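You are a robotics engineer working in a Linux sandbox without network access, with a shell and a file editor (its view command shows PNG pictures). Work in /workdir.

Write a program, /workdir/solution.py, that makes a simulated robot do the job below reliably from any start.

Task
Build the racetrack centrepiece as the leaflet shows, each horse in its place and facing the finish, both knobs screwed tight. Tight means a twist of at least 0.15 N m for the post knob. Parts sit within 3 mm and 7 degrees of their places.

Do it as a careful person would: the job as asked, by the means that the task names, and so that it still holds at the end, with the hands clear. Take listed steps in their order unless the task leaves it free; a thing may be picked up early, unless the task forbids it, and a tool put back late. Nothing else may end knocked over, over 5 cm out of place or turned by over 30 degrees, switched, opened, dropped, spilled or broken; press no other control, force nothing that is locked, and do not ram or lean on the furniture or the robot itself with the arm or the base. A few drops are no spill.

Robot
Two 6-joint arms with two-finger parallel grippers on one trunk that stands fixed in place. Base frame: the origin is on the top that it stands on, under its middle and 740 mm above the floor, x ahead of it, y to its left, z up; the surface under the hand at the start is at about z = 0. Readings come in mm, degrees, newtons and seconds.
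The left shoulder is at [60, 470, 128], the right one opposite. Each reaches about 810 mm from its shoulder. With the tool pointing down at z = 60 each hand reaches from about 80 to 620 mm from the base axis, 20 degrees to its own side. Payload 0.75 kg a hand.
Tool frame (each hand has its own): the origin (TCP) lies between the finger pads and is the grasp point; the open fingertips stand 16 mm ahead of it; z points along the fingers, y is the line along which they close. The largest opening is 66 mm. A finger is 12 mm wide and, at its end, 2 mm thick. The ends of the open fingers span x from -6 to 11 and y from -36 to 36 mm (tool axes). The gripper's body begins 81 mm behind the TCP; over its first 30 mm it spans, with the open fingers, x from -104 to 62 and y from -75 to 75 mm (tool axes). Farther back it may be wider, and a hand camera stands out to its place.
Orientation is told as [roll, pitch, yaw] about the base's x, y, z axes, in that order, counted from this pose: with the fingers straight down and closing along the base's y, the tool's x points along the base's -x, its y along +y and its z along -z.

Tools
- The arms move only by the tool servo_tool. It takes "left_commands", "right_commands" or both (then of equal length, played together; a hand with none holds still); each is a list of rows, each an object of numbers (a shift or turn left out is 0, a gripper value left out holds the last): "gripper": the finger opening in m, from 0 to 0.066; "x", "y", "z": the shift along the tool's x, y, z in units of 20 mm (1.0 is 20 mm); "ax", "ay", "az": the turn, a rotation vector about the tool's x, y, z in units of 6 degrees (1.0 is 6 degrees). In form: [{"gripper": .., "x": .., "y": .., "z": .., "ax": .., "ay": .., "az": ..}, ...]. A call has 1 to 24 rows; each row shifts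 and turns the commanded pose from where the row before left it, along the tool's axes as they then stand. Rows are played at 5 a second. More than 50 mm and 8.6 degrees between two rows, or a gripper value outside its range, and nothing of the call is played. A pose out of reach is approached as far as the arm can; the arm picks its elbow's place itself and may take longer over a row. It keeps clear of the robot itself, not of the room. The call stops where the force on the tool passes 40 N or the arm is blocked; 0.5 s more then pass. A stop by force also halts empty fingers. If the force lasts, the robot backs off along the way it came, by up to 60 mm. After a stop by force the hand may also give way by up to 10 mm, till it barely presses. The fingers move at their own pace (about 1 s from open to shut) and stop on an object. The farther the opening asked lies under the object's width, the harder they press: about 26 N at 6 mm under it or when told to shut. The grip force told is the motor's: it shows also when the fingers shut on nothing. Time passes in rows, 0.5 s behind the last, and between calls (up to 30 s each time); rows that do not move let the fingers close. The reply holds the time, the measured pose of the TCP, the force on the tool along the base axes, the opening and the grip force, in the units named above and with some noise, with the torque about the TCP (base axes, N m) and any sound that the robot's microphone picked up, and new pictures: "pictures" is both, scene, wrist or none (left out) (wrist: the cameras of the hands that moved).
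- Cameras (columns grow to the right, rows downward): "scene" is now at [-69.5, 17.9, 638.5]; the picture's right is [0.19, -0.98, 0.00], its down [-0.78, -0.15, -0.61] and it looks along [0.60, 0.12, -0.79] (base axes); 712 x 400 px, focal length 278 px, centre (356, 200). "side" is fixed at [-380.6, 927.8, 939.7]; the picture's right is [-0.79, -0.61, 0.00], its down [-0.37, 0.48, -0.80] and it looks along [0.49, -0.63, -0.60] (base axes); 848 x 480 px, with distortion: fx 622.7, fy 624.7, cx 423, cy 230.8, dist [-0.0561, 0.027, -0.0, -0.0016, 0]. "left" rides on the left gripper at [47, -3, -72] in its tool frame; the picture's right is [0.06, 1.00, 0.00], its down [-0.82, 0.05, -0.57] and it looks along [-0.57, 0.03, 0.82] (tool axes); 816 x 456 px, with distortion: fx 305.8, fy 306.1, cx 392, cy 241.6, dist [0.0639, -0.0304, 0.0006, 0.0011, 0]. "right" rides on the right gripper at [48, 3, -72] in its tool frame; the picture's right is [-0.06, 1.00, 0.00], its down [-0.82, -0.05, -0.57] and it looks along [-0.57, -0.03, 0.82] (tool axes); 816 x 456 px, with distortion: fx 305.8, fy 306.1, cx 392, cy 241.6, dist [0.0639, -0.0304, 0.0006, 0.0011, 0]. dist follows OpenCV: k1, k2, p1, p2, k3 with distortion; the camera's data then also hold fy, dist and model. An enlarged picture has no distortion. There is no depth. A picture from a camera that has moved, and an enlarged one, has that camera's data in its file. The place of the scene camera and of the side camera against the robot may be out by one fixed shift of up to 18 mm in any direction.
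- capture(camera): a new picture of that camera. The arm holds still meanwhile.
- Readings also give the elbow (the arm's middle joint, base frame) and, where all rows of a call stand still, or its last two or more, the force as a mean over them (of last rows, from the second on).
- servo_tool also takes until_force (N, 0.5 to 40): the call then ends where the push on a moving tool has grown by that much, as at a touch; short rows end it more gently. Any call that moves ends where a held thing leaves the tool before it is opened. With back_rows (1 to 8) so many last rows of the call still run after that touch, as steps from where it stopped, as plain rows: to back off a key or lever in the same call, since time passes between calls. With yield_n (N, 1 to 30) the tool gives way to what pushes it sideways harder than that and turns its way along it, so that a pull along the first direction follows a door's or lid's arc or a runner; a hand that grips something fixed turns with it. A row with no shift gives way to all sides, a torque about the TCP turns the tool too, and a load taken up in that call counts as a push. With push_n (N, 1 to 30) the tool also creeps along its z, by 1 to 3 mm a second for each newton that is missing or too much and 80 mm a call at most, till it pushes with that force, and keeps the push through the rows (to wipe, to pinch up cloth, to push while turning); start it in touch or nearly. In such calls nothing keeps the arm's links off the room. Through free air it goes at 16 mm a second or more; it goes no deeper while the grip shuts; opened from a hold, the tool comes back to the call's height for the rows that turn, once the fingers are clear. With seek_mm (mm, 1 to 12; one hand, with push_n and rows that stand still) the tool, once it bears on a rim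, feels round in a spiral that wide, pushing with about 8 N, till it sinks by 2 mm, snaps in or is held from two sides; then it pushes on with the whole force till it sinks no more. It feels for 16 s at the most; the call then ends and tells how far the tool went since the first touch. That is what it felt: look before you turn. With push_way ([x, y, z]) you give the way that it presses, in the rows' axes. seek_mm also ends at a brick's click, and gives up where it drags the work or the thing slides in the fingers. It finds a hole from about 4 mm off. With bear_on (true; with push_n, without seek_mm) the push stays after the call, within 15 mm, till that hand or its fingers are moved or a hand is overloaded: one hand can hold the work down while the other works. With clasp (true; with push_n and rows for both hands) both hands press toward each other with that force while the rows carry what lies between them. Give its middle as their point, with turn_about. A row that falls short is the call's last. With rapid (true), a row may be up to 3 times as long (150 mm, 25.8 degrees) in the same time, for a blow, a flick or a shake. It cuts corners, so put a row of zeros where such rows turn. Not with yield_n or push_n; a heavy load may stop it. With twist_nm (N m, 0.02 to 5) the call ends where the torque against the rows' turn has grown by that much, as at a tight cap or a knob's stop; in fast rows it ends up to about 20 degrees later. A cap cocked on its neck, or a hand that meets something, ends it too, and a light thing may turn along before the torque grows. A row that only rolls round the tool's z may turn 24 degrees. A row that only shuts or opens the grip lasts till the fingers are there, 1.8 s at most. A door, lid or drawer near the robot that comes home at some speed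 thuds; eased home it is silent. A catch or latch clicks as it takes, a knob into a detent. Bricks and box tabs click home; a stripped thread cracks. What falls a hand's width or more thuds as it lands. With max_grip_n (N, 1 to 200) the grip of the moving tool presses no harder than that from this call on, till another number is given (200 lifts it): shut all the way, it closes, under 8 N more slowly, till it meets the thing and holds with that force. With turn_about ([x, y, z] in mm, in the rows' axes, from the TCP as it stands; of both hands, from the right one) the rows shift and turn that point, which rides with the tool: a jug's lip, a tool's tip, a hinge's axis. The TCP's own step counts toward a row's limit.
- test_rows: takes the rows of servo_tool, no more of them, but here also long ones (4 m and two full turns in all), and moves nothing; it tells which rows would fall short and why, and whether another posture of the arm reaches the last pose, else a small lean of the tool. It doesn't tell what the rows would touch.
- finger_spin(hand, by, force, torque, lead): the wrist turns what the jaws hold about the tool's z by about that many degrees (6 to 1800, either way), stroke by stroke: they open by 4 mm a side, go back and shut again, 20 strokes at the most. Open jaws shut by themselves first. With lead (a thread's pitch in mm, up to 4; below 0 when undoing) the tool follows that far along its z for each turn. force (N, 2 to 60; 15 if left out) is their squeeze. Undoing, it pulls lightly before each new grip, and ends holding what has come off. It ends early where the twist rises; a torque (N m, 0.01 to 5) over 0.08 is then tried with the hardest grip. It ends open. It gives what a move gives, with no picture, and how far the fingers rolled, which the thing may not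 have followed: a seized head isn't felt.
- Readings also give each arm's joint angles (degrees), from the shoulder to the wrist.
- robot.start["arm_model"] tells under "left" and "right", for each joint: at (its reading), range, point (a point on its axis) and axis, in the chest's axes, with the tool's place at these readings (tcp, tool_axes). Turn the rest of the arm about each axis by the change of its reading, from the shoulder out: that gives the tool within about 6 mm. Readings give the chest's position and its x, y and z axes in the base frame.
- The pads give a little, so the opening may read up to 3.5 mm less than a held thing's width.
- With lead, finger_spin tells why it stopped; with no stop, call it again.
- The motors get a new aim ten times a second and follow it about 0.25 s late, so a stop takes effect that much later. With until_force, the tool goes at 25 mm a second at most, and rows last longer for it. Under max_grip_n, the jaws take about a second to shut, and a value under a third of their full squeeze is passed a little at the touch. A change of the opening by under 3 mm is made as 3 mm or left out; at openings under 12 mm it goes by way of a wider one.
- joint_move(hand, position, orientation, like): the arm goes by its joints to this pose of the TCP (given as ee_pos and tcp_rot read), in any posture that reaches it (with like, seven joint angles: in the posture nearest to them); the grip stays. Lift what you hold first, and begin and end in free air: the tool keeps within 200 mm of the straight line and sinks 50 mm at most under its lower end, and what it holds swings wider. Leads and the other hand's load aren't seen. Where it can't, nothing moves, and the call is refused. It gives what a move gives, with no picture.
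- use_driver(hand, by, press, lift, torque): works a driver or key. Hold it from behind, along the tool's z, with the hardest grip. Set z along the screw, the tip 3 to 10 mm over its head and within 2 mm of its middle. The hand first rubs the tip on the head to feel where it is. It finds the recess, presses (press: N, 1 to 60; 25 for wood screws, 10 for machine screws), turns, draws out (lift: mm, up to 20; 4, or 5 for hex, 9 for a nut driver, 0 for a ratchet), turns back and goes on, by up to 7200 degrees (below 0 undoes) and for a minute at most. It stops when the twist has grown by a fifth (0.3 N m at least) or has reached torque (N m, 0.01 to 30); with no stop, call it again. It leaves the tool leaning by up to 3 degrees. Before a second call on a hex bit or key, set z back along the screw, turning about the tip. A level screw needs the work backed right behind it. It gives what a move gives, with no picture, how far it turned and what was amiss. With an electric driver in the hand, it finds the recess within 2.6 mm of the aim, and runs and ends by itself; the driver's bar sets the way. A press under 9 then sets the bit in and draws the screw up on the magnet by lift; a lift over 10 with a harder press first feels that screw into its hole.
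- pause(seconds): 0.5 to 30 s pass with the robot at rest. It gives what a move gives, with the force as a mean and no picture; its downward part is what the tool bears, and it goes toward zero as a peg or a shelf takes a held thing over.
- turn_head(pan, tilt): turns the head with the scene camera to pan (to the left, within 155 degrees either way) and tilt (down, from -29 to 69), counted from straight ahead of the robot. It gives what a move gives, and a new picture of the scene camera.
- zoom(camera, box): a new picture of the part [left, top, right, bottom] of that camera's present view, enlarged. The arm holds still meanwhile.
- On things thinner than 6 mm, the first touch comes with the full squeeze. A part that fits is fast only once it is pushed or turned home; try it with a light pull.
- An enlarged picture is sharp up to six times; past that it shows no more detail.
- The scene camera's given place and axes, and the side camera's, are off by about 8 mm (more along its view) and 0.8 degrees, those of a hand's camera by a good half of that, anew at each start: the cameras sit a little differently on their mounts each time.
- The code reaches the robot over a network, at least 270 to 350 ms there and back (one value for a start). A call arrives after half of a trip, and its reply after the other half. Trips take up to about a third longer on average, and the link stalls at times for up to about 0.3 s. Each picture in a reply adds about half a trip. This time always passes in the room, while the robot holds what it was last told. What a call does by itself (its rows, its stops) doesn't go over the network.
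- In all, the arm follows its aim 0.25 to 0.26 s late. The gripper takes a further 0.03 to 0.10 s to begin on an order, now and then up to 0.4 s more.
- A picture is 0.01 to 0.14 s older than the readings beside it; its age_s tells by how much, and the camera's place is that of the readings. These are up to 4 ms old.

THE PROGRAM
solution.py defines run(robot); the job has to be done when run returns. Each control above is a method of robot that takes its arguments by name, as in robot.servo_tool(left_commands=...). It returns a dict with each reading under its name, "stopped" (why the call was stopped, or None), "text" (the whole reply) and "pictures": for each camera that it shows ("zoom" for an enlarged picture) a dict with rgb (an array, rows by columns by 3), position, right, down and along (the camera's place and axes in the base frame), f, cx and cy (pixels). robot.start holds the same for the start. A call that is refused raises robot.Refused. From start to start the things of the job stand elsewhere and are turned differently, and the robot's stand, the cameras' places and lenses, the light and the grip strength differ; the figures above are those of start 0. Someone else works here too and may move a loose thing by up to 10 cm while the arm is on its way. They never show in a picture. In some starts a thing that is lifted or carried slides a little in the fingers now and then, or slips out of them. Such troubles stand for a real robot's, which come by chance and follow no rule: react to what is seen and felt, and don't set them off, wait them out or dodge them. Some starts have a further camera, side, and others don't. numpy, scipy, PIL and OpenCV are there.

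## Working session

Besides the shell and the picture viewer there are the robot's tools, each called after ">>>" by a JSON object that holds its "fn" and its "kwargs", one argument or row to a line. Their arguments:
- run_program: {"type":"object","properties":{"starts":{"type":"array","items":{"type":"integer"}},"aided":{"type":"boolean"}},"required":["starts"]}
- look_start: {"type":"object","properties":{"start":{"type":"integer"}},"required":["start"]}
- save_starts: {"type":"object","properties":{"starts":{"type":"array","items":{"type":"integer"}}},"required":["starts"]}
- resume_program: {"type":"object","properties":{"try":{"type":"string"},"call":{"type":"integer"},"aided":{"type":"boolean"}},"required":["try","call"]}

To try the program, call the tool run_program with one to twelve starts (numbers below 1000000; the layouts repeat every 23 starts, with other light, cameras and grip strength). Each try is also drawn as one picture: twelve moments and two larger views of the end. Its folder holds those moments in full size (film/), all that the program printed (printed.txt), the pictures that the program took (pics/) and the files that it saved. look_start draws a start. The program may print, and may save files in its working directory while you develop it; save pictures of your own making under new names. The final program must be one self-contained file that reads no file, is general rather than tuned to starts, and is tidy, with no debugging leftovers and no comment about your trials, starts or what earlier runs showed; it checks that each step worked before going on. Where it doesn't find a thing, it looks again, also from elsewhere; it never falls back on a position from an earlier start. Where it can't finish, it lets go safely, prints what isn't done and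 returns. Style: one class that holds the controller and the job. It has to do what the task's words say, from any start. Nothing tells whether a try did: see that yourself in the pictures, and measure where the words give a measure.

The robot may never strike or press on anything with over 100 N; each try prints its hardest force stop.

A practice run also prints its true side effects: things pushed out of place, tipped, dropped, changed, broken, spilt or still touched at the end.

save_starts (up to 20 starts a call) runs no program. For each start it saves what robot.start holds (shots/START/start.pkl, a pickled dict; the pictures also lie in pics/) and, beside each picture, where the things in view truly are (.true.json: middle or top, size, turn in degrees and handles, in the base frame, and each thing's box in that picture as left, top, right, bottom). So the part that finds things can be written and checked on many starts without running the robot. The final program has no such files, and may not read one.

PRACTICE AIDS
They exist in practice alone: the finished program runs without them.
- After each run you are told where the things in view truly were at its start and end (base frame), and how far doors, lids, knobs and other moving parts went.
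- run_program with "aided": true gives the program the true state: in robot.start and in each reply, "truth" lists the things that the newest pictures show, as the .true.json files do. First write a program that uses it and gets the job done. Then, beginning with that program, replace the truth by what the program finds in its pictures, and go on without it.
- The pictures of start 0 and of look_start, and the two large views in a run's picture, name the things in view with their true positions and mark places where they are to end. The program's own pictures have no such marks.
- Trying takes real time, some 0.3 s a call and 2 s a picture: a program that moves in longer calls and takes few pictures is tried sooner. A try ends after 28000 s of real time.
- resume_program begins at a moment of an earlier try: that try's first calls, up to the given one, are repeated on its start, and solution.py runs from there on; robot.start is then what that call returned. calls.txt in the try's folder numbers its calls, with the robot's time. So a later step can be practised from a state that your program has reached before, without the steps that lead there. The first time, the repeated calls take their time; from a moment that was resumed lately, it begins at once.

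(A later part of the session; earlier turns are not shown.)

```bash
cd /workdir && cat src/00_head.py src/01_geom.py src/10_core.py
```

```text
"""Builds the racetrack centrepiece with two soft arms."""
from functools import cache
from itertools import product
from types import SimpleNamespace as Record

import cv2
import numpy as np
from numpy.linalg import inv, norm
from scipy.optimize import least_squares
from scipy.spatial import ConvexHull
from scipy.spatial.transform import Rotation

HANDS = ("left", "right")
OTHER = {"left": "right", "right": "left"}
TOOL_DOWN = np.diag([-1.0, 1.0, -1.0])
TOOL_ON_WRIST = np.array([[0.0, 0.0, 1.0], [0.0, 1.0, 0.0], [-1.0, 0.0, 0.0]])
JOINTS = [0, 1, 3, 4, 5, 6]
STIFFNESS = np.array([3.0, 3.0, 6.3, 1.3, 2.4, 1.0])  # N m a degree
WIDEST = 66.0
FINGERTIPS = 16.0
APPROACH = 55.0
HOVER = 12.0
STATION_COST = 4.0
HANDOVER_COST = 4.5
ASKEW_COST = 9.0
MOST_MOVES, MOST_MISHAPS = 160, 30
HANDOVER_SLACK = 10.0
# A knob's thread: how high over its seat it begins, and its pitch.
THREAD = 7.6
PITCH = 1.25
KNOB_OPENING = 37.0
# Twists that the wrist reads, its own friction included: a knob meets its seat, is tight, is well tight.
SEATING, TIGHT, WELL_TIGHT = 0.1, 0.2, 0.255
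# Clearances: fingers to floors and to things, palm and links to floors and to things, the arm to itself.
LEAST_ROOM = np.array([1.5, 1.5, 8.0, 8.0, 3.0])
GOOD_ROOM = np.array([4.5, 7.0, 25.0, 25.0, 14.0])

# Ways in which a part may have shifted between the fingers: along the tool's x and z, and about its y.
SLIPS = np.array([(x, 0, z, 0, swing, 0) for swing in (0, -12, 12) for x, z in ((0, 0), (-7, 0), (7, 0), (0, -7), (0, 7))])

# Board frame: origin on the top face midway between the two post sockets,
# x along the track towards the finish, y towards the infield.
BOARD_HEIGHT = 20.0
TRAY_HEIGHT = 18.0
PEG = 11.0
BOARD_X = (-310.0, 50.0)
BOARD_Y = (-108.0, 150.0)
TRACK_Y = 72.0
WORK_X = (-730.0, 570.0)
WORK_Y = (-410.0, 385.0)
HOLES = np.array([
    (-230, 126), (-150, 126), (-70, 126), (-283, 85), (-193, 85), (-148, 85), (-58, 85),
    (-177, 53), (-143, 53), (-272, 18), (-238, 18), (-82, -17), (-48, -17), (-202, -52),
    (-168, -52), (-283, -85), (-193, -85), (-148, -85), (-58, -85), (0, 85), (0, -85)], float)
HOLES = np.c_[HOLES, np.zeros(len(HOLES))]


class Trouble(Exception):
    """A step did not work out; lost names a part whose pose can no longer be trusted."""

    def __init__(self, message, lost=None):
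        super().__init__(message)
        self.lost = lost


# ---------------------------------------------------------------- rigid motions (mm, degrees)

def frame(rotation=np.eye(3), origin=(0, 0, 0)):
    rotation = np.asarray(rotation, float)
    out = np.zeros(np.broadcast_shapes(rotation.shape[:-2], np.shape(origin)[:-1]) + (4, 4))
    out[..., :3, :3] = rotation
    out[..., :3, 3] = origin
    out[..., 3, 3] = 1
    return out


def turn(axis, degrees):
    """Rotation matrices about the x (0), y (1) or z (2) axis."""
    angle = np.radians(degrees)
    i, j = (axis + 1) % 3, (axis + 2) % 3
    out = np.zeros(np.shape(angle) + (3, 3))
    out[..., axis, axis] = 1
    out[..., i, i] = out[..., j, j] = np.cos(angle)
    out[..., j, i] = np.sin(angle)
    out[..., i, j] = -np.sin(angle)
    return out


def shift(x=0.0, y=0.0, z=0.0):
    return frame(origin=(x, y, z))


def motion(step):
    """The frame for six numbers: a shift and a rotation vector."""
    step = np.asarray(step, float)
    return frame(Rotation.from_rotvec(step[..., 3:], degrees=True).as_matrix(), step[..., :3])


def amount(pose):
    """The six numbers of a frame."""
    vector = Rotation.from_matrix(pose[..., :3, :3]).as_rotvec(degrees=True)
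    return np.concatenate([pose[..., :3, 3], vector], -1)


def carry(pose, points):
    return np.asarray(points, float) @ np.swapaxes(pose[..., :3, :3], -1, -2) + (
        pose[..., None, :3, 3] if pose.ndim > 2 else pose[:3, 3])


def unit(vector):
    vector = np.asarray(vector, float)
    return vector / np.maximum(norm(vector, axis=-1, keepdims=True), 1e-12)


def angle_between(a, b):
    return np.degrees(np.arccos(np.clip(np.sum(unit(a) * unit(b), -1), -1, 1)))


def heading(vector):
    return np.degrees(np.arctan2(vector[..., 1], vector[..., 0]))


def blend(start, end, shares):
    """Frames on the straight way between two frames."""
    return start @ motion(np.outer(shares, amount(inv(start) @ end)))


# ---------------------------------------------------------------- cameras

def make_view(picture, pose):
    """A picture with its lens; pixel centres lie at whole numbers."""
    return Record(rgb=np.asarray(picture["rgb"]), pose=pose,
                  focal=np.array([picture["f"], picture.get("fy", picture["f"])], float),
                  centre=np.array([picture["cx"], picture["cy"]]) - 0.5,
                  dist=np.array(picture.get("dist", np.zeros(5)), float))


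def told_pose(picture):
    u, _, vt = np.linalg.svd(np.array([picture["right"], picture["down"], picture["along"]], float).T)
    return frame(u @ vt, picture["position"])


def project(view, points, pose=None):
    pose = view.pose if pose is None else pose
    local = (np.asarray(points, float) - pose[:3, 3]) @ pose[:3, :3]
    depth = np.maximum(local[..., 2], 1e-3)
    x, y = local[..., 0] / depth, local[..., 1] / depth
    if view.dist.any():
        k1, k2, p1, p2, k3 = view.dist
        r2 = np.minimum(x * x + y * y, 2.6)
        gain = 1 + r2 * (k1 + r2 * (k2 + r2 * k3))
        x, y = (x * gain + 2 * p1 * x * y + p2 * (r2 + 2 * x * x),
                y * gain + 2 * p2 * x * y + p1 * (r2 + 2 * y * y))
    return np.stack([x, y], -1) * view.focal + view.centre


def sight(view, pixels):
    """Unit rays through pixels, in the base frame."""
    flat = (np.asarray(pixels, float).reshape(-1, 2) - view.centre) / view.focal
    if view.dist.any():
        flat = cv2.undistortPointsIter(flat[:, None], np.eye(3), view.dist, None, None, (1, 20, 0))[:, 0]
    return unit(np.c_[flat, np.ones(len(flat))] @ view.pose[:3, :3].T)


def onto_level(view, pixels, height):
    rays = sight(view, pixels)
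    reach = (height - view.pose[2, 3]) / np.minimum(rays[:, 2], -1e-3)
    return view.pose[:3, 3] + rays * reach[:, None]


def sample(image, pixels):
    """Interpolated values of an image at pixels of any shape."""
    flat = np.asarray(pixels, np.float32).reshape(-1, 2)
    count = len(flat)
    flat = np.pad(flat, ((0, -count % 256), (0, 0))).reshape(-1, 256, 2)
    values = cv2.remap(image, flat, None, cv2.INTER_LINEAR, borderMode=cv2.BORDER_REPLICATE)
    return values.reshape((-1,) + image.shape[2:])[:count].reshape(np.shape(pixels)[:-1] + image.shape[2:])


def in_picture(view, pixels, margin=0):
    size = np.array(view.rgb.shape[1::-1])
    return np.all((pixels >= margin) & (pixels <= size - 1 - margin), -1)


def dark_spots(rgb, widest=31):
    """Centres of small dark blobs on a lighter ground."""
    value = cv2.GaussianBlur(rgb.max(2).astype(np.float32), (0, 0), 0.6)
    ground = cv2.morphologyEx(value, cv2.MORPH_CLOSE, np.ones((widest, widest), np.uint8))
    mask = (value < 0.58 * ground) & (ground > 35)
    _, _, stats, centres = cv2.connectedComponentsWithStats(mask.astype(np.uint8))
    left, top, width, height, area = stats[1:].T
    keep = ((area > 6) & (area < widest * widest) & (area > 0.45 * width * height) & (left > 0) & (top > 0)
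            & (left + width < rgb.shape[1]) & (top + height < rgb.shape[0]))
    return centres[1:][keep]


class Builder:
    """Holds the controller and the job."""

    def __init__(self, robot):
        self.robot = robot
        self.reading = dict(robot.start)
        self.arm = {hand: self.describe_arm(hand) for hand in HANDS}
        self.board = None
        self.scene_pose = None
        self.sightings = []
        self.parts = [Record(name=name, kind=KINDS[name], pose=None, last=None, plugged=False, step=None, tight=False)
                      for name, *_ in STEPS]
        self.trays = []
        self.refused = []
        self.bench = self.leaflet = None

    # ------------------------------------------------------------ talking to the robot

    def call(self, control, **arguments):
        reply = getattr(self.robot, control)(**arguments)
        self.reading.update(reply)
        if "the commanded pose is now the measured one" in reply["text"]:
            for hand in HANDS:
                if hand + "_commands" in arguments or arguments.get("hand") == hand:
                    self.arm[hand].command = self.read_pose(hand)
        return reply

    def read_pose(self, hand):
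        angles = Rotation.from_euler("xyz", self.reading[hand + "_tcp_rot"], degrees=True)
        return frame(angles.as_matrix() @ TOOL_DOWN, self.reading[hand + "_ee_pos"])

    def read_joints(self, hand):
        """The motors' angles; those worked out from the tool's pose are the finer ones."""
        told = np.array(self.reading[hand + "_joint angles"])[JOINTS]
        fine = self.inverse(hand, self.read_pose(hand))
        return fine if np.all(np.abs(fine - told) < 1.0) else told

    def opening(self, hand):
        return self.reading[hand + "_gripper_width"]

    # ------------------------------------------------------------ kinematics

    def describe_arm(self, hand):
        start = self.robot.start
        model = start["arm_model"][hand]
        point, at = np.array(model["point"]), model["at"]
        upper = point[3] - point[1]
        ahead = np.cross(model["axis"][1], (0, 0, 1))
        arm = Record(
            side=np.sign(model["axis"][0][2]), shoulder=point[1] + start["chest position"],
            upper=norm(upper), fore=norm(point[5] - point[3]), hand=norm(point[5] - model["tcp"]),
            bend=np.degrees(np.arctan2(upper @ ahead, upper[2])) - at[1],
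            limits=np.array(model["range"])[JOINTS].T,
            offsets=np.zeros(6), sag=np.zeros(3), picture=start["pictures"][hand],
            told_mount=inv(self.read_pose(hand)) @ told_pose(start["pictures"][hand]),
            command=self.read_pose(hand), held=None)
        arm.mount = arm.told_mount
        return arm

    def links(self, hand, joints):
        """Elbow, wrist and tool frame for joint angles (any leading shape)."""
        arm = self.arm[hand]
        q = np.moveaxis(np.asarray(joints, float), -1, 0)
        waist = turn(2, arm.side * q[0])
        elbow = arm.shoulder + (waist @ turn(1, q[1] + arm.bend))[..., 2] * arm.upper
        forearm = waist @ turn(1, q[1] + q[2] - 90)
        wrist = elbow + forearm[..., 0] * arm.fore
        tool = forearm @ turn(0, arm.side * q[3]) @ turn(1, q[4]) @ turn(0, arm.side * q[5]) @ TOOL_ON_WRIST
        return elbow, wrist, frame(tool, wrist + tool[..., 2] * arm.hand)

    def forward(self, hand, joints):
        return self.links(hand, joints)[2]

    def inverse(self, hand, pose):
        """Joint angles for tool frames, elbow up and wrist bent down; NaN out of reach."""
        arm = self.arm[hand]
        wrist = pose[..., :3, 3] - pose[..., :3, 2] * arm.hand - arm.shoulder
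        span, waist = norm(wrist, axis=-1), heading(wrist)
        with np.errstate(invalid="ignore"):
            fold = np.arccos((span ** 2 - arm.upper ** 2 - arm.fore ** 2) / (2 * arm.upper * arm.fore))
            rise = np.arccos((span ** 2 + arm.upper ** 2 - arm.fore ** 2) / (2 * span * arm.upper))
        shoulder = np.degrees(np.arccos(wrist[..., 2] / span) - rise) - arm.bend
        elbow = np.degrees(fold) + arm.bend
        forearm = turn(2, waist) @ turn(1, shoulder + elbow - 90)
        rest = np.swapaxes(forearm, -1, -2) @ pose[..., :3, :3] @ TOOL_ON_WRIST.T
        return np.stack([arm.side * waist, shoulder, elbow,
                         arm.side * np.degrees(np.arctan2(rest[..., 1, 0], -rest[..., 2, 0])),
                         np.degrees(np.arccos(np.clip(rest[..., 0, 0], -1, 1))),
                         arm.side * np.degrees(np.arctan2(rest[..., 0, 1], rest[..., 0, 2]))], -1)

    def joint_error(self, hand, joints, offsets=None, sag=None):
        """How far the links stand from the motors' readings: fixed offsets and sag under their weight."""
        arm = self.arm[hand]
        offsets, sag = (arm.offsets, arm.sag) if offsets is None else (offsets, sag)
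        elbow, wrist, tool = self.links(hand, joints)
        out = unit((wrist - arm.shoulder) * (1, 1, 0))
        middle = (wrist + tool[..., :3, 3]) / 2
        error = np.broadcast_to(offsets, np.shape(joints)).copy()
        error[..., 1] += sag[0] * (np.sum((middle - arm.shoulder) * out, -1) - 450) / 450
        error[..., 2] += sag[1] * (np.sum((middle - elbow) * out, -1) - 290) / 290
        error[..., 4] += sag[2] * np.sum(tool[..., :3, 2] * out, -1)
        return error

    def joints(self, hand):
        """The links' true angles."""
        motors = self.read_joints(hand)
        return motors + self.joint_error(hand, motors)

    def tool(self, hand):
        """The tool's true frame."""
        return self.forward(hand, self.joints(hand))

    # ------------------------------------------------------------ moving

    def rows_to(self, hand, aims, grip=None):
        """servo_tool rows that lead the commanded pose through these motor angles."""
        arm = self.arm[hand]
        rows = []
        for target in self.forward(hand, aims):
            whole = amount(inv(arm.command) @ target)
            pieces = int(max(norm(whole[:3]) / 49, norm(whole[3:]) / 8.5)) + 1
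            for pose in blend(arm.command, target, np.arange(1, pieces + 1) / pieces):
                step = amount(inv(arm.command) @ pose) / (20, 20, 20, 6, 6, 6)
                rows.append(dict(zip(("x", "y", "z", "ax", "ay", "az"), map(float, step))))
                arm.command = pose
        if grip is not None:
            rows[0]["gripper"] = float(np.clip(grip, 0, WIDEST)) / 1000
        return rows

    def restart_command(self, hand, joints):
        """A short move by the joints, after which the commanded pose is exactly known; tells whether it was made."""
        arm = self.arm[hand]
        aim = self.with_lag(hand, [joints])[-1]
        before, arm.command = arm.command, self.forward(hand, aim)
        angles = Rotation.from_matrix(arm.command[:3, :3] @ TOOL_DOWN).as_euler("xyz", degrees=True)
        try:
            self.call("joint_move", hand=hand, position=arm.command[:3, 3].tolist(), orientation=angles.tolist(),
                      like=np.insert(aim, 2, 0).tolist())
        except self.robot.Refused as refusal:
            print("  REFUSED", str(refusal)[:150])  #D
            arm.command = before
            return False
        return True

    def nudge(self, hand, pose):
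        """Moves the tool by a few millimetres through free air, as exactly as the arm can."""
        joints = self.inverse(hand, pose)
        if np.isnan(joints).any() or not self.restart_command(hand, joints):
            self.glide(hand, pose, speed=5, rest=1)

    def friction(self, hand, joints):
        """How far the aims have to lead the motors to bear the arm's weight, and how much more to move them."""
        arm = self.arm[hand]
        elbow, wrist, tool = self.links(hand, joints)
        out = unit((wrist - arm.shoulder) * (1, 1, 0))
        levers = np.array([elbow - arm.shoulder, wrist - elbow, tool[:3, 3] - wrist]) @ out / 300
        load = np.array([0, levers @ (1, 0.75, 0.3), levers @ (0, 0.32, 0.15), 0, 0.35 * levers[2], 0])
        return -load, np.array([0.17, 0.33 + 0.6 * abs(load[1]), 0.41, 0.22, 0.21, 0.22])

    def with_lag(self, hand, path):
        """Motor aims that make the links follow a path in spite of friction; the first only takes up the slack."""
        path = np.asarray(path, float)
        wanted = path - self.joint_error(hand, path - self.arm[hand].offsets)
        stands = self.read_joints(hand)
        weight, drag = self.friction(hand, stands)
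        way = np.zeros(6)
        aims = [stands + weight + 0.8 * drag * np.clip((wanted[0] - stands) / 0.1, -1, 1)]
        for angles in wanted:
            moves = np.abs(angles - stands) > 0.06
            way = np.where(moves, np.sign(angles - stands), way)
            stands = np.where(moves | (way * (angles - stands) > 0), angles, stands)
            weight, drag = self.friction(hand, stands)
            aims.append(stands + weight + way * drag)
        return np.array(aims)

    def follow(self, hand, path, grip=None, rest=0, picture=False, **options):
        """Plays a path of true joint angles, one a row."""
        arm = self.arm[hand]
        if np.isnan(path).any():
            raise Trouble(f"the {hand} arm does not reach")
        rows = self.rows_to(hand, self.with_lag(hand, path), grip) + [{}] * rest
        while rows:
            batch, rows = rows[:24], rows[24:]
            extra = {"pictures": "wrist"} if picture and not rows else {}
            reply = self.call("servo_tool", **{hand + "_commands": batch}, **options, **extra)
            short = "out of reach" in reply["text"]
            if short:
                self.refused.append((hand, arm.command))
            if short or reply["stopped"]:
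                self.restart_command(hand, self.joints(hand))
                break
        self.check_hold(hand)
        if short:
            raise Trouble(f"the {hand} arm fell short")
        return reply

    def check_hold(self, hand):
        arm = self.arm[hand]
        if arm.held and self.opening(hand) < 0.3 * arm.held.width:
            part, arm.held = arm.held.part, None
            raise Trouble(f"the {part.name} slipped out", lost=part)

    def pace(self, hand, waypoints, speed=40.0, spin=8.0):
        """Cuts a path of joint angles into rows of at most speed mm and spin degrees, easing in and out."""
        waypoints = np.asarray(waypoints, float)
        if np.isnan(waypoints).any():
            raise Trouble(f"the {hand} arm does not reach")
        fine = np.concatenate([np.linspace(a, b, 12, endpoint=False) for a, b in zip(waypoints, waypoints[1:])]
                              + [waypoints[-1:]])
        poses = self.forward(hand, fine)
        steps = amount(inv(poses[:-1]) @ poses[1:])
        cost = np.max([norm(steps[:, :3], axis=1) / speed, norm(steps[:, 3:], axis=1) / spin,
                       np.abs(np.diff(fine, axis=0)).max(1) / (1.8 * spin)], 0)
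        done = np.r_[0, np.cumsum(cost + 1e-9)]
        if done[-1] > 2:
            marks = np.r_[np.linspace(0.5, done[-1] - 0.6, int(np.ceil(done[-1] - 1.1)) + 1), done[-1] - 0.12, done[-1]]
        else:
            marks = np.linspace(0, done[-1], int(np.ceil(done[-1])) + 1)[1:]
        return np.stack([np.interp(marks, done, column) for column in fine.T], -1)

    def swing(self, hand, *waypoints, speed=40.0, spin=8.0, **options):
        """Moves by the joints through waypoints."""
        return self.follow(hand, self.pace(hand, [self.joints(hand), *waypoints], speed, spin), **options)

    def line(self, hand, start, end):
        """Joint angles along the tool's straight way between two frames."""
        step = amount(inv(start) @ end)
        count = int(max(norm(step[:3]) / 15, norm(step[3:]) / 8)) + 1
        return self.inverse(hand, blend(start, end, np.arange(1, count + 1) / count))

    def glide(self, hand, pose, speed=12.0, spin=4.0, **options):
        """Moves the tool straight to a frame."""
        return self.swing(hand, *self.line(hand, self.tool(hand), pose), speed=speed, spin=spin, **options)

    def roll(self, hand, degrees):
        """Turns the last joint alone."""
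        count = int(abs(degrees) / 23) + 1
        self.arm[hand].command = self.arm[hand].command @ frame(turn(2, degrees))
        return self.call("servo_tool", **{hand + "_commands": [{"az": float(degrees) / count / 6}] * count})

    def grip(self, hand, width, **options):
        return self.call("servo_tool", **{hand + "_commands": [{"gripper": float(np.clip(width, 0, WIDEST)) / 1000}]},
                         **options)
```

```bash
cd /workdir && cat src/30_plan.py src/50_hold.py
```

```text
    # ------------------------------------------------------------ keeping clear

    def arm_shapes(self, hand):
        """The arm as it stands, as (shape, pose) pairs."""
        arm = self.arm[hand]
        elbow, wrist, tool = self.links(hand, self.joints(hand))
        shapes = [(PALM_SHAPE, tool), (fingers(round(self.opening(hand))), tool)]
        for start, end, shape in ((arm.shoulder, elbow, UPPER_ARM), (elbow, wrist, FOREARM)):
            x, y = unit(end - start), unit(np.cross((0, 0, 1), wrist - arm.shoulder))
            shapes.append((shape, frame(np.c_[x, y, np.cross(x, y)], start)))
        return shapes

    def floors(self):
        return [(TABLE, np.eye(4)), (BOARD, self.board)] + [(TRAY.shape, tray) for tray in self.trays]

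    def fixtures(self):
        return ([(LEAFLET, self.leaflet), (POLE, np.eye(4))]
                + [(ARM_BASE, shift(*self.arm[hand].shoulder[:2])) for hand in HANDS])

    def lying_about(self, without=()):
        return [(part.kind.shape, part.pose) for part in self.parts
                if part.pose is not None and not any(part is other for other in without)]

    def world(self, hand, without=(), other_parked=False):
        """The planes of all that this hand has to keep clear of."""
        def planes(shapes):
            return np.concatenate([shape.bulk @ inv(pose) for shape, pose in shapes])

        loose = self.lying_about(without) + [(SURROUNDINGS, self.bench)]
        other = [] if other_parked else self.arm_shapes(OTHER[hand])
        return Record(floors=planes(self.floors()), things=planes(loose + self.fixtures() + other),
                      by_links=planes(loose + self.fixtures()[:2] + other))

    def clearances(self, hand, world, joints, opening, load=None):
        """Columns: fingers to floors, fingers to things, palm and links to floors, to things, to the arm itself."""
        arm = self.arm[hand]
        elbow, wrist, tool = self.links(hand, joints)
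        tips = fingers(round(opening)).skins + ([] if load is None else [load])
        balls = np.linspace(np.broadcast_to(arm.shoulder, elbow.shape), elbow, 7)[2:], np.linspace(elbow, wrist, 7)[1:]
        links = (np.concatenate(balls) @ world.by_links[..., :3].reshape(-1, 3).T + world.by_links[..., 3].ravel())
        links = links.reshape(links.shape[:2] + world.by_links.shape[:2]).max(3).min((0, 2)) - 38
        corners = carry(tool, np.concatenate([PALM[0], PALM[2], PALM[3]]))
        own = []
        for start, end, radius in ((arm.shoulder, elbow, 36), (elbow, wrist, 24)):
            start, axis = np.broadcast_to(start, end.shape)[:, None], (end - start)[:, None]
            share = np.clip(np.sum((corners - start) * axis, -1) / np.sum(axis * axis, -1), 0, 1)
            own.append(norm(corners - start - share[..., None] * axis, axis=-1).min(1) - radius)
        return np.stack([gaps(world.floors, tool, tips, 80.0), gaps(world.things, tool, tips),
                         gaps(world.floors, tool, PALM_SKIN),
                         np.minimum(gaps(world.things, tool, PALM_SKIN), links), np.min(own, 0)], 1)

    def strain(self, hand, joints):
        """How awkward a posture is; inf where the arm cannot be trusted to take it."""
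        arm = self.arm[hand]
        joints = np.asarray(joints, float)
        motors = joints - arm.offsets
        fold = motors[..., 2] - arm.bend
        low, high = arm.limits + [[25], [-25]] * np.array([1, 0.2, 0.3, 3.2, 0.1, 0.2])
        with np.errstate(invalid="ignore"):
            fine = np.all((motors > low) & (motors < high), -1) & (motors[..., 4] > 20) & (fold > 17)
        cost = ((np.maximum(45 - fold, 0) / 20) ** 2 + (np.maximum(np.abs(motors[..., 4] - 75) - 30, 0) / 20) ** 2
                + (motors[..., 3] / 75) ** 2 + (motors[..., 5] / 220) ** 2 + (np.maximum(fold - 140, 0) / 20) ** 2)
        return np.where(fine, cost, np.inf)

    def raised(self, hand, joints, height):
        """The posture with the tool that much higher, drawn in as far as the arm needs."""
        arm = self.arm[hand]
        pose = shift(z=height) @ self.forward(hand, joints)
        wrist = pose[:3, 3] - pose[:3, 2] * arm.hand - arm.shoulder
        longest = max(580, norm(wrist - (0, 0, height)))
        excess = max(norm(wrist[:2]) - np.sqrt(max(longest ** 2 - wrist[2] ** 2, 0)), 0)
        return self.inverse(hand, shift(*(-excess * unit(wrist[:2]))) @ pose)

    def route(self, hand, goal, world, opening, load=None):
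        """Waypoints of joint angles that lead to the goal with as much room to spare as can be had, or None."""
        start = self.joints(hand)
        ends = self.clearances(hand, world, np.array([start, goal]), opening, load)
        places = self.forward(hand, np.array([start, goal]))[:, :3, 3]
        scale = np.array([9, 8, 6, 2.5, 3, 1.5])
        known = {}

        def is_free(a, b, growth):
            key = a.tobytes() + b.tobytes()
            if key not in known:
                steps = np.linspace(a, b, int(norm((b - a) * scale) / 18) + 2)
                known[key] = (norm(self.forward(hand, steps)[:, None, :3, 3] - places, axis=2),
                              self.clearances(hand, world, steps, opening, load))
            away, room = known[key]
            eased = np.minimum(ends - 2, 0.7 * ends)[None] + growth * np.maximum(away - 25, 0)[..., None]
            return np.all(room > np.minimum(eased.min(1), np.array([200, 125, 230, 125, 27]) * growth))

        def options(joints):
            poses = [self.raised(hand, joints, height) for height in (35, 70, 120, 190, 270)]
            poses += [self.inverse(hand, self.forward(hand, joints) @ shift(z=-back)) for back in (60, 130)]
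            return [[]] + [[q] for q in poses if np.isfinite(self.strain(hand, q))]

        middles = [[]]
        for waist, roll in ((start, start), (goal, goal), ((start + goal) / 2,) * 2, (start, goal), (goal, start)):
            for reach, height in ((330, 260), (330, 380), (460, 300)):
                middle = self.inverse(hand, self.tool_frame(hand, self.arm[hand].shoulder * (1, 1, 0) + (reach, 0, height), 15))
                middles.append([np.r_[waist[0], middle[1:5], roll[5]]])
        paths = [[start, *a, *m, *b, goal] for a, m, b in product(options(start), middles, options(goal))]
        paths.sort(key=lambda path: norm(np.diff(path, axis=0) * scale, axis=1).sum() + 20 * len(path))
        for growth, path in product((0.22, 0.12, 0.05), paths):
            if all(is_free(a, b, growth) for a, b in zip(path, path[1:])):
                print("  route", growth, len(path)) if growth < 0.2 else 0  #D
                return path[1:]
        return None

    def travel(self, hand, goal, opening=None):
        """Takes the hand, with what it holds, through free air to a posture."""
        held = self.arm[hand].held
        width = max(self.opening(hand), opening or 0)
        load = None if held is None else carry(held.in_hand, held.part.kind.shape.corners)
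        path = self.route(hand, goal, self.world(hand, [held.part] if held else []), width, load)
        if path is None:
            raise Trouble(f"no free way for the {hand} arm")
        if self.swing(hand, *path, grip=opening)["stopped"]:
            raise Trouble(f"the {hand} arm was stopped on its way")
        self.restart_command(hand, goal)

    def close_view(self, point, distance, earlier=()):
        """A hand camera's view of a point, clear of the fingers and from another side than earlier views; or None."""
        bearing, slant, roll = (grid.ravel() for grid in np.meshgrid(np.arange(0, 360, 30), (12, 30, 48), np.arange(0, 360, 45)))
        rays = turn(2, bearing) @ turn(1, -slant) @ turn(2, roll) @ TOOL_DOWN
        cameras = frame(rays @ turn(1, 18), point - distance * rays[..., 2])
        fresh = in_sight(point + (0, 0, 8), cameras[:, :3, 3], [(*thing, 0.0) for thing in self.lying_about() + self.fixtures()])
        for view in earlier:
            fresh &= angle_between(rays[..., 2], point - view.pose[:3, 3]) > 38
        options = []
        for hand in HANDS:
            joints = self.inverse(hand, cameras @ shift(*-self.arm[hand].mount[:3, 3]))
            cost = self.strain(hand, joints) + slant / 50 + np.abs(joints - self.joints(hand)).max(1) / 100
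            live = np.flatnonzero(fresh & np.isfinite(cost))
            if len(live):
                room = self.clearances(hand, self.world(hand, other_parked=True), joints[live], WIDEST)
                options += [(cost[k], hand, joints[k]) for k in live[np.all(room > (55, 25, 55, 25, 10), 1)]]
        if not options:
            return None
        _, hand, joints = min(options, key=lambda option: option[0])
        self.park(OTHER[hand])
        self.travel(hand, joints, WIDEST)
        return self.wrist_view(hand)

    # ------------------------------------------------------------ choosing grasps and stations

    def hold_costs(self, hand, world, tools, widths, lift, leeway=0.0):
        """How awkward it is to come to each of these tool frames, to stand there and to rise from it."""
        slant = angle_between(tools[:, :3, 2], (0, 0, -1))
        stages = [self.inverse(hand, poses) for poses in (tools, tools @ shift(z=-APPROACH), shift(z=lift + HOVER) @ tools)]
        cost = np.max([self.strain(hand, joints) for joints in stages], 0) + (slant / 40) ** 2
        cost += np.degrees(np.arcsin(np.abs(tools[:, 2, 1]).clip(0, 1))) / 20
        with np.errstate(invalid="ignore"):
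            cost[(slant > 65) | (np.ptp(stages, axis=0).max(1) > 60)] = np.inf
        for width in np.unique(widths):
            rooms = []
            for joints in stages:
                live = np.flatnonzero(np.isfinite(cost) & (widths == width))
                if len(live):
                    room = np.full((len(cost), 5), np.inf)
                    room[live] = self.clearances(hand, world, joints[live], width + 12)
                    cost[np.any(room < LEAST_ROOM * (1 - leeway) - leeway, 1)] = np.inf
                    rooms.append(room)
            if rooms:
                lack = np.maximum(GOOD_ROOM - np.min(rooms, 0), 0) / (GOOD_ROOM - LEAST_ROOM)
                cost += 2 * np.sum(lack ** 2, 1)
        refused = [tool for who, tool in self.refused if who == hand]
        for tool in refused:
            near = (norm(tools[:, :3, 3] - tool[:3, 3], axis=1) < 20) & (np.einsum("nij,ij->n", tools[:, :3, :3], tool[:3, :3]) > 2.8)
            cost[near] += 6
        return cost

    def grasp_costs(self, hand, part, place, grasps, widths, leeway=0.0):
        """For each twist of a part at a place and each of these grasps: how awkward it is for a hand."""
        tools = (self.pose_of(place) @ part.kind.symmetry)[:, None] @ grasps
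        slant = angle_between(grasps[:, :3, 2], (0, 0, -1))
        cost = np.tile(np.where(slant < 16 + 5 * leeway, slant / 2, np.inf) if place.screwed else 0 * slant, (len(tools), 1))
        cost += norm(carry(grasps, [(0, 0, 11)])[:, 0, ::2] - part.kind.holds[0][:2], axis=1) / 50
        live = np.isfinite(cost)
        cost[live] += self.hold_costs(hand, self.world(hand, [part], other_parked=True), tools[live],
                                      np.broadcast_to(widths, cost.shape)[live], place.lift, leeway)
        if place.screwed:
            blocked = np.maximum.accumulate([np.roll(np.isinf(cost), ahead, 0) for ahead in range(1, 15)])
            cost += 2 * blocked.mean(0)
        return cost

    def grasp_table(self, part, place, skew=np.eye(4), leeway=0.0):
        """The costs of all of a part's grasps at a place, by hand, twist and grasp."""
        return np.array([self.grasp_costs(hand, part, place, part.kind.grasps @ skew, part.kind.widths, leeway) for hand in HANDS])

    def room_for(self, part, poses, floors=()):
        """How far a part in each of these poses would be from everything else."""
        shapes = self.lying_about([part]) + self.fixtures() + [(SURROUNDINGS, self.bench), *floors]
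        solids = np.concatenate([shape.bulk @ inv(pose) for shape, pose in shapes])
        return gaps(solids, poses, [skin(block(*zip(part.kind.shape.corners.min(0), part.kind.shape.corners.max(0))))])

    def table_spots(self, part, rest, yaws):
        """Free places on the table that are handy for both arms, or for one."""
        spots = np.stack(np.meshgrid(np.arange(90, 560, 30), np.arange(-450, 451, 30), 0), -1).reshape(-1, 3)
        spots = spots[carry(inv(self.bench), spots)[:, 1] > WORK_Y[0] + 90]
        spans = np.array([norm(spots[:, :2] - self.arm[hand].shoulder[:2], axis=1) for hand in HANDS])
        places = []
        for yaw in yaws:
            poses = frame(turn(2, yaw), spots) @ resting(part.kind, rest, (0, 0), 0)
            room = self.room_for(part, poses, self.floors()[1:])
            for awkward in (spans.max(0), *np.abs(spans - 420)):
                places.append(poses[np.argmin(awkward + 6 * (60 - room) + 1000 * (room < 22))])
        return [Record(pose=pose, lift=0.0, plugged=False, screwed=False) for pose in places]

    def stations(self, part):
        """Where a part can be stood up to be taken again."""
        kind = part.kind
        if kind.foot == 0:
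            return self.table_spots(part, np.eye(3), [0] if kind.round else range(0, 180, 30))
        fitting = [self.place_of(step) for step in STEPS if KINDS[step[0]].foot == PEG and (
            KINDS[step[0]].shape.radius == kind.shape.radius or kind.round and len(KINDS[step[0]].symmetry) > 2)]
        return [place for place in fitting if self.room_for(part, self.pose_of(place)[None])[0] > 4]

    def place_of(self, step):
        name, point, yaw = step
        return Record(pose=frame(turn(2, yaw), point), lift=KINDS[name].sink, plugged=True, screwed=name == "knob")

    def pose_of(self, place):
        """A place in the base frame; those on the board go with it."""
        return self.board @ place.pose if place.plugged else place.pose

    def prospects(self, part, goal, thorough):
        """What it costs to get a part to its goal: from each place on the way, and from each hand and grasp.

        A knob should be taken to its stud from where it stood upright, as only then is its axis well known."""
        places = [goal] + (self.stations(part) if thorough else [])
        tables = np.array([self.grasp_table(part, place).min(1) for place in places])
        onward = np.full(len(places), ASKEW_COST * goal.screwed)
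        held = tables[0] + onward[0]
        for _ in range(4 * thorough):
            onward[1:] = (tables[1:] + np.minimum(held, tables[0])).min((1, 2)) + STATION_COST
            held = np.minimum((tables + onward[:, None, None]).min(0),
                              (swap_table(part.name) + held[::-1, None]).min(2) + HANDOVER_COST)
        return Record(places=places, onward=onward, held=held, upright=np.minimum(held, tables[0]))

    def plan_pick(self, part, goal):
        """The hand and its tool frame on a part that begin the handiest way to a goal, or None.

        A loose part that the fingers cannot meet squarely is taken askew, and rolls into line as they shut."""
        upright = part.pose[2, 2] > 0.99
        sunk = self.floor_at(part.pose[:3, 3]) - carry(part.pose, part.kind.shape.corners)[:, 2].min()
        seated = part.plugged or any(self.sits(part, step, 12) for step in STEPS)
        lift = part.kind.sink if seated else max(float(sunk), 0) * upright
        place = Record(pose=part.pose, lift=lift, plugged=False, screwed=False)
        for leeway, angles in ((0, [0]), (0.7, [0] if lift > 4 else [0, 12, -12, 24, -24])):
            skews = shift(z=12) @ frame(turn(0, angles)) @ shift(z=-12)
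            here = np.array([self.grasp_table(part, place, skew, leeway) + abs(angle) / 6 for skew, angle in zip(skews, angles)])
            for thorough in (False, True):
                prospects = self.prospects(part, goal, thorough)
                totals = here + (prospects.upright if upright else prospects.held)[:, None]
                if totals.min() < 1.5 * STATION_COST:
                    break
            if np.isfinite(totals.min()):
                skew, hand, twist, grasp = np.unravel_index(totals.argmin(), totals.shape)
                return Record(part=part, hand=HANDS[hand], width=part.kind.widths[grasp], lift=lift, cost=totals.min(),
                              tool=part.pose @ part.kind.symmetry[twist] @ part.kind.grasps[grasp] @ skews[skew], skew=skews[skew])
        return None

    def plan_carry(self, hand, goal):
        """What a hand had best do with what it holds: set it at a place, or meet the other hand; None if neither."""
        held = self.arm[hand].held
        part, grasp = held.part, inv(held.in_hand)
        options = []
        for thorough in (False, True):
            prospects = self.prospects(part, goal, thorough)
            prospects.onward[0] *= not held.stood
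            for place, onward in zip(prospects.places, prospects.onward):
                costs = self.grasp_costs(hand, part, place, grasp[None], held.width, 0.7)[:, 0]
                options.append(Record(cost=costs.min() + onward, place=place, twist=part.kind.symmetry[costs.argmin()]))
            if options[0].cost < 1.5 * STATION_COST:
                return options[0]
        costs = swap_costs(part.kind, grasp, held.width) + prospects.held[HANDS.index(OTHER[hand])] + HANDOVER_COST
        for twist, choice in zip(*np.unravel_index(np.argsort(costs, None)[:12], costs.shape)):
            taker = part.kind.symmetry[twist] @ part.kind.grasps[choice]
            if costs[twist, choice] < min(option.cost for option in options):
                cost, posture = self.meeting(hand, held.in_hand @ taker)
                options.append(Record(cost=costs[twist, choice] + cost / 3, place=None, posture=posture, taker=taker,
                                      width=part.kind.widths[choice]))
        best = min(options, key=lambda option: option.cost)
        return best if np.isfinite(best.cost) else None

    def meeting(self, hand, taker):
        """The cost and the giving arm's posture for a handover in which the other tool stands at this frame of its own."""
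        held, other = self.arm[hand].held, OTHER[hand]
        across, up = unit((0, 0, 1) - taker[:3, 2]) * np.sign(self.arm[other].shoulder[1]), -unit((0, 0, 1) + taker[:3, 2])
        pitch, roll, yaw, *point = np.random.default_rng(0).uniform((-45, -35, -55, 170, -180, 110), (45, 35, 55, 430, 180, 340), (5000, 6)).T
        givers = frame(turn(2, yaw) @ turn(0, roll) @ turn(1, pitch) @ np.array([np.cross(across, up), across, up]), np.transpose(point))
        stages = [(who, self.inverse(who, tools @ shift(z=-back)))
                  for who, tools in ((hand, givers), (other, givers @ taker)) for back in (0, APPROACH)]
        cost = sum(self.strain(who, joints) for who, joints in stages) / 2 + point[2] / 150
        order = np.argsort(cost)[:min(np.isfinite(cost).sum(), 150)]
        for who, joints in stages:
            if len(order):
                load = carry(held.in_hand, held.part.kind.shape.corners) if who == hand else None
                room = self.clearances(who, self.world(who, other_parked=True), joints[order], 50, load)
                order = order[np.all(room > (35, 25, 30, 25, 10), 1)]
        return (cost[order[0]], stages[0][1][order[0]]) if len(order) else (np.inf, None)
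```

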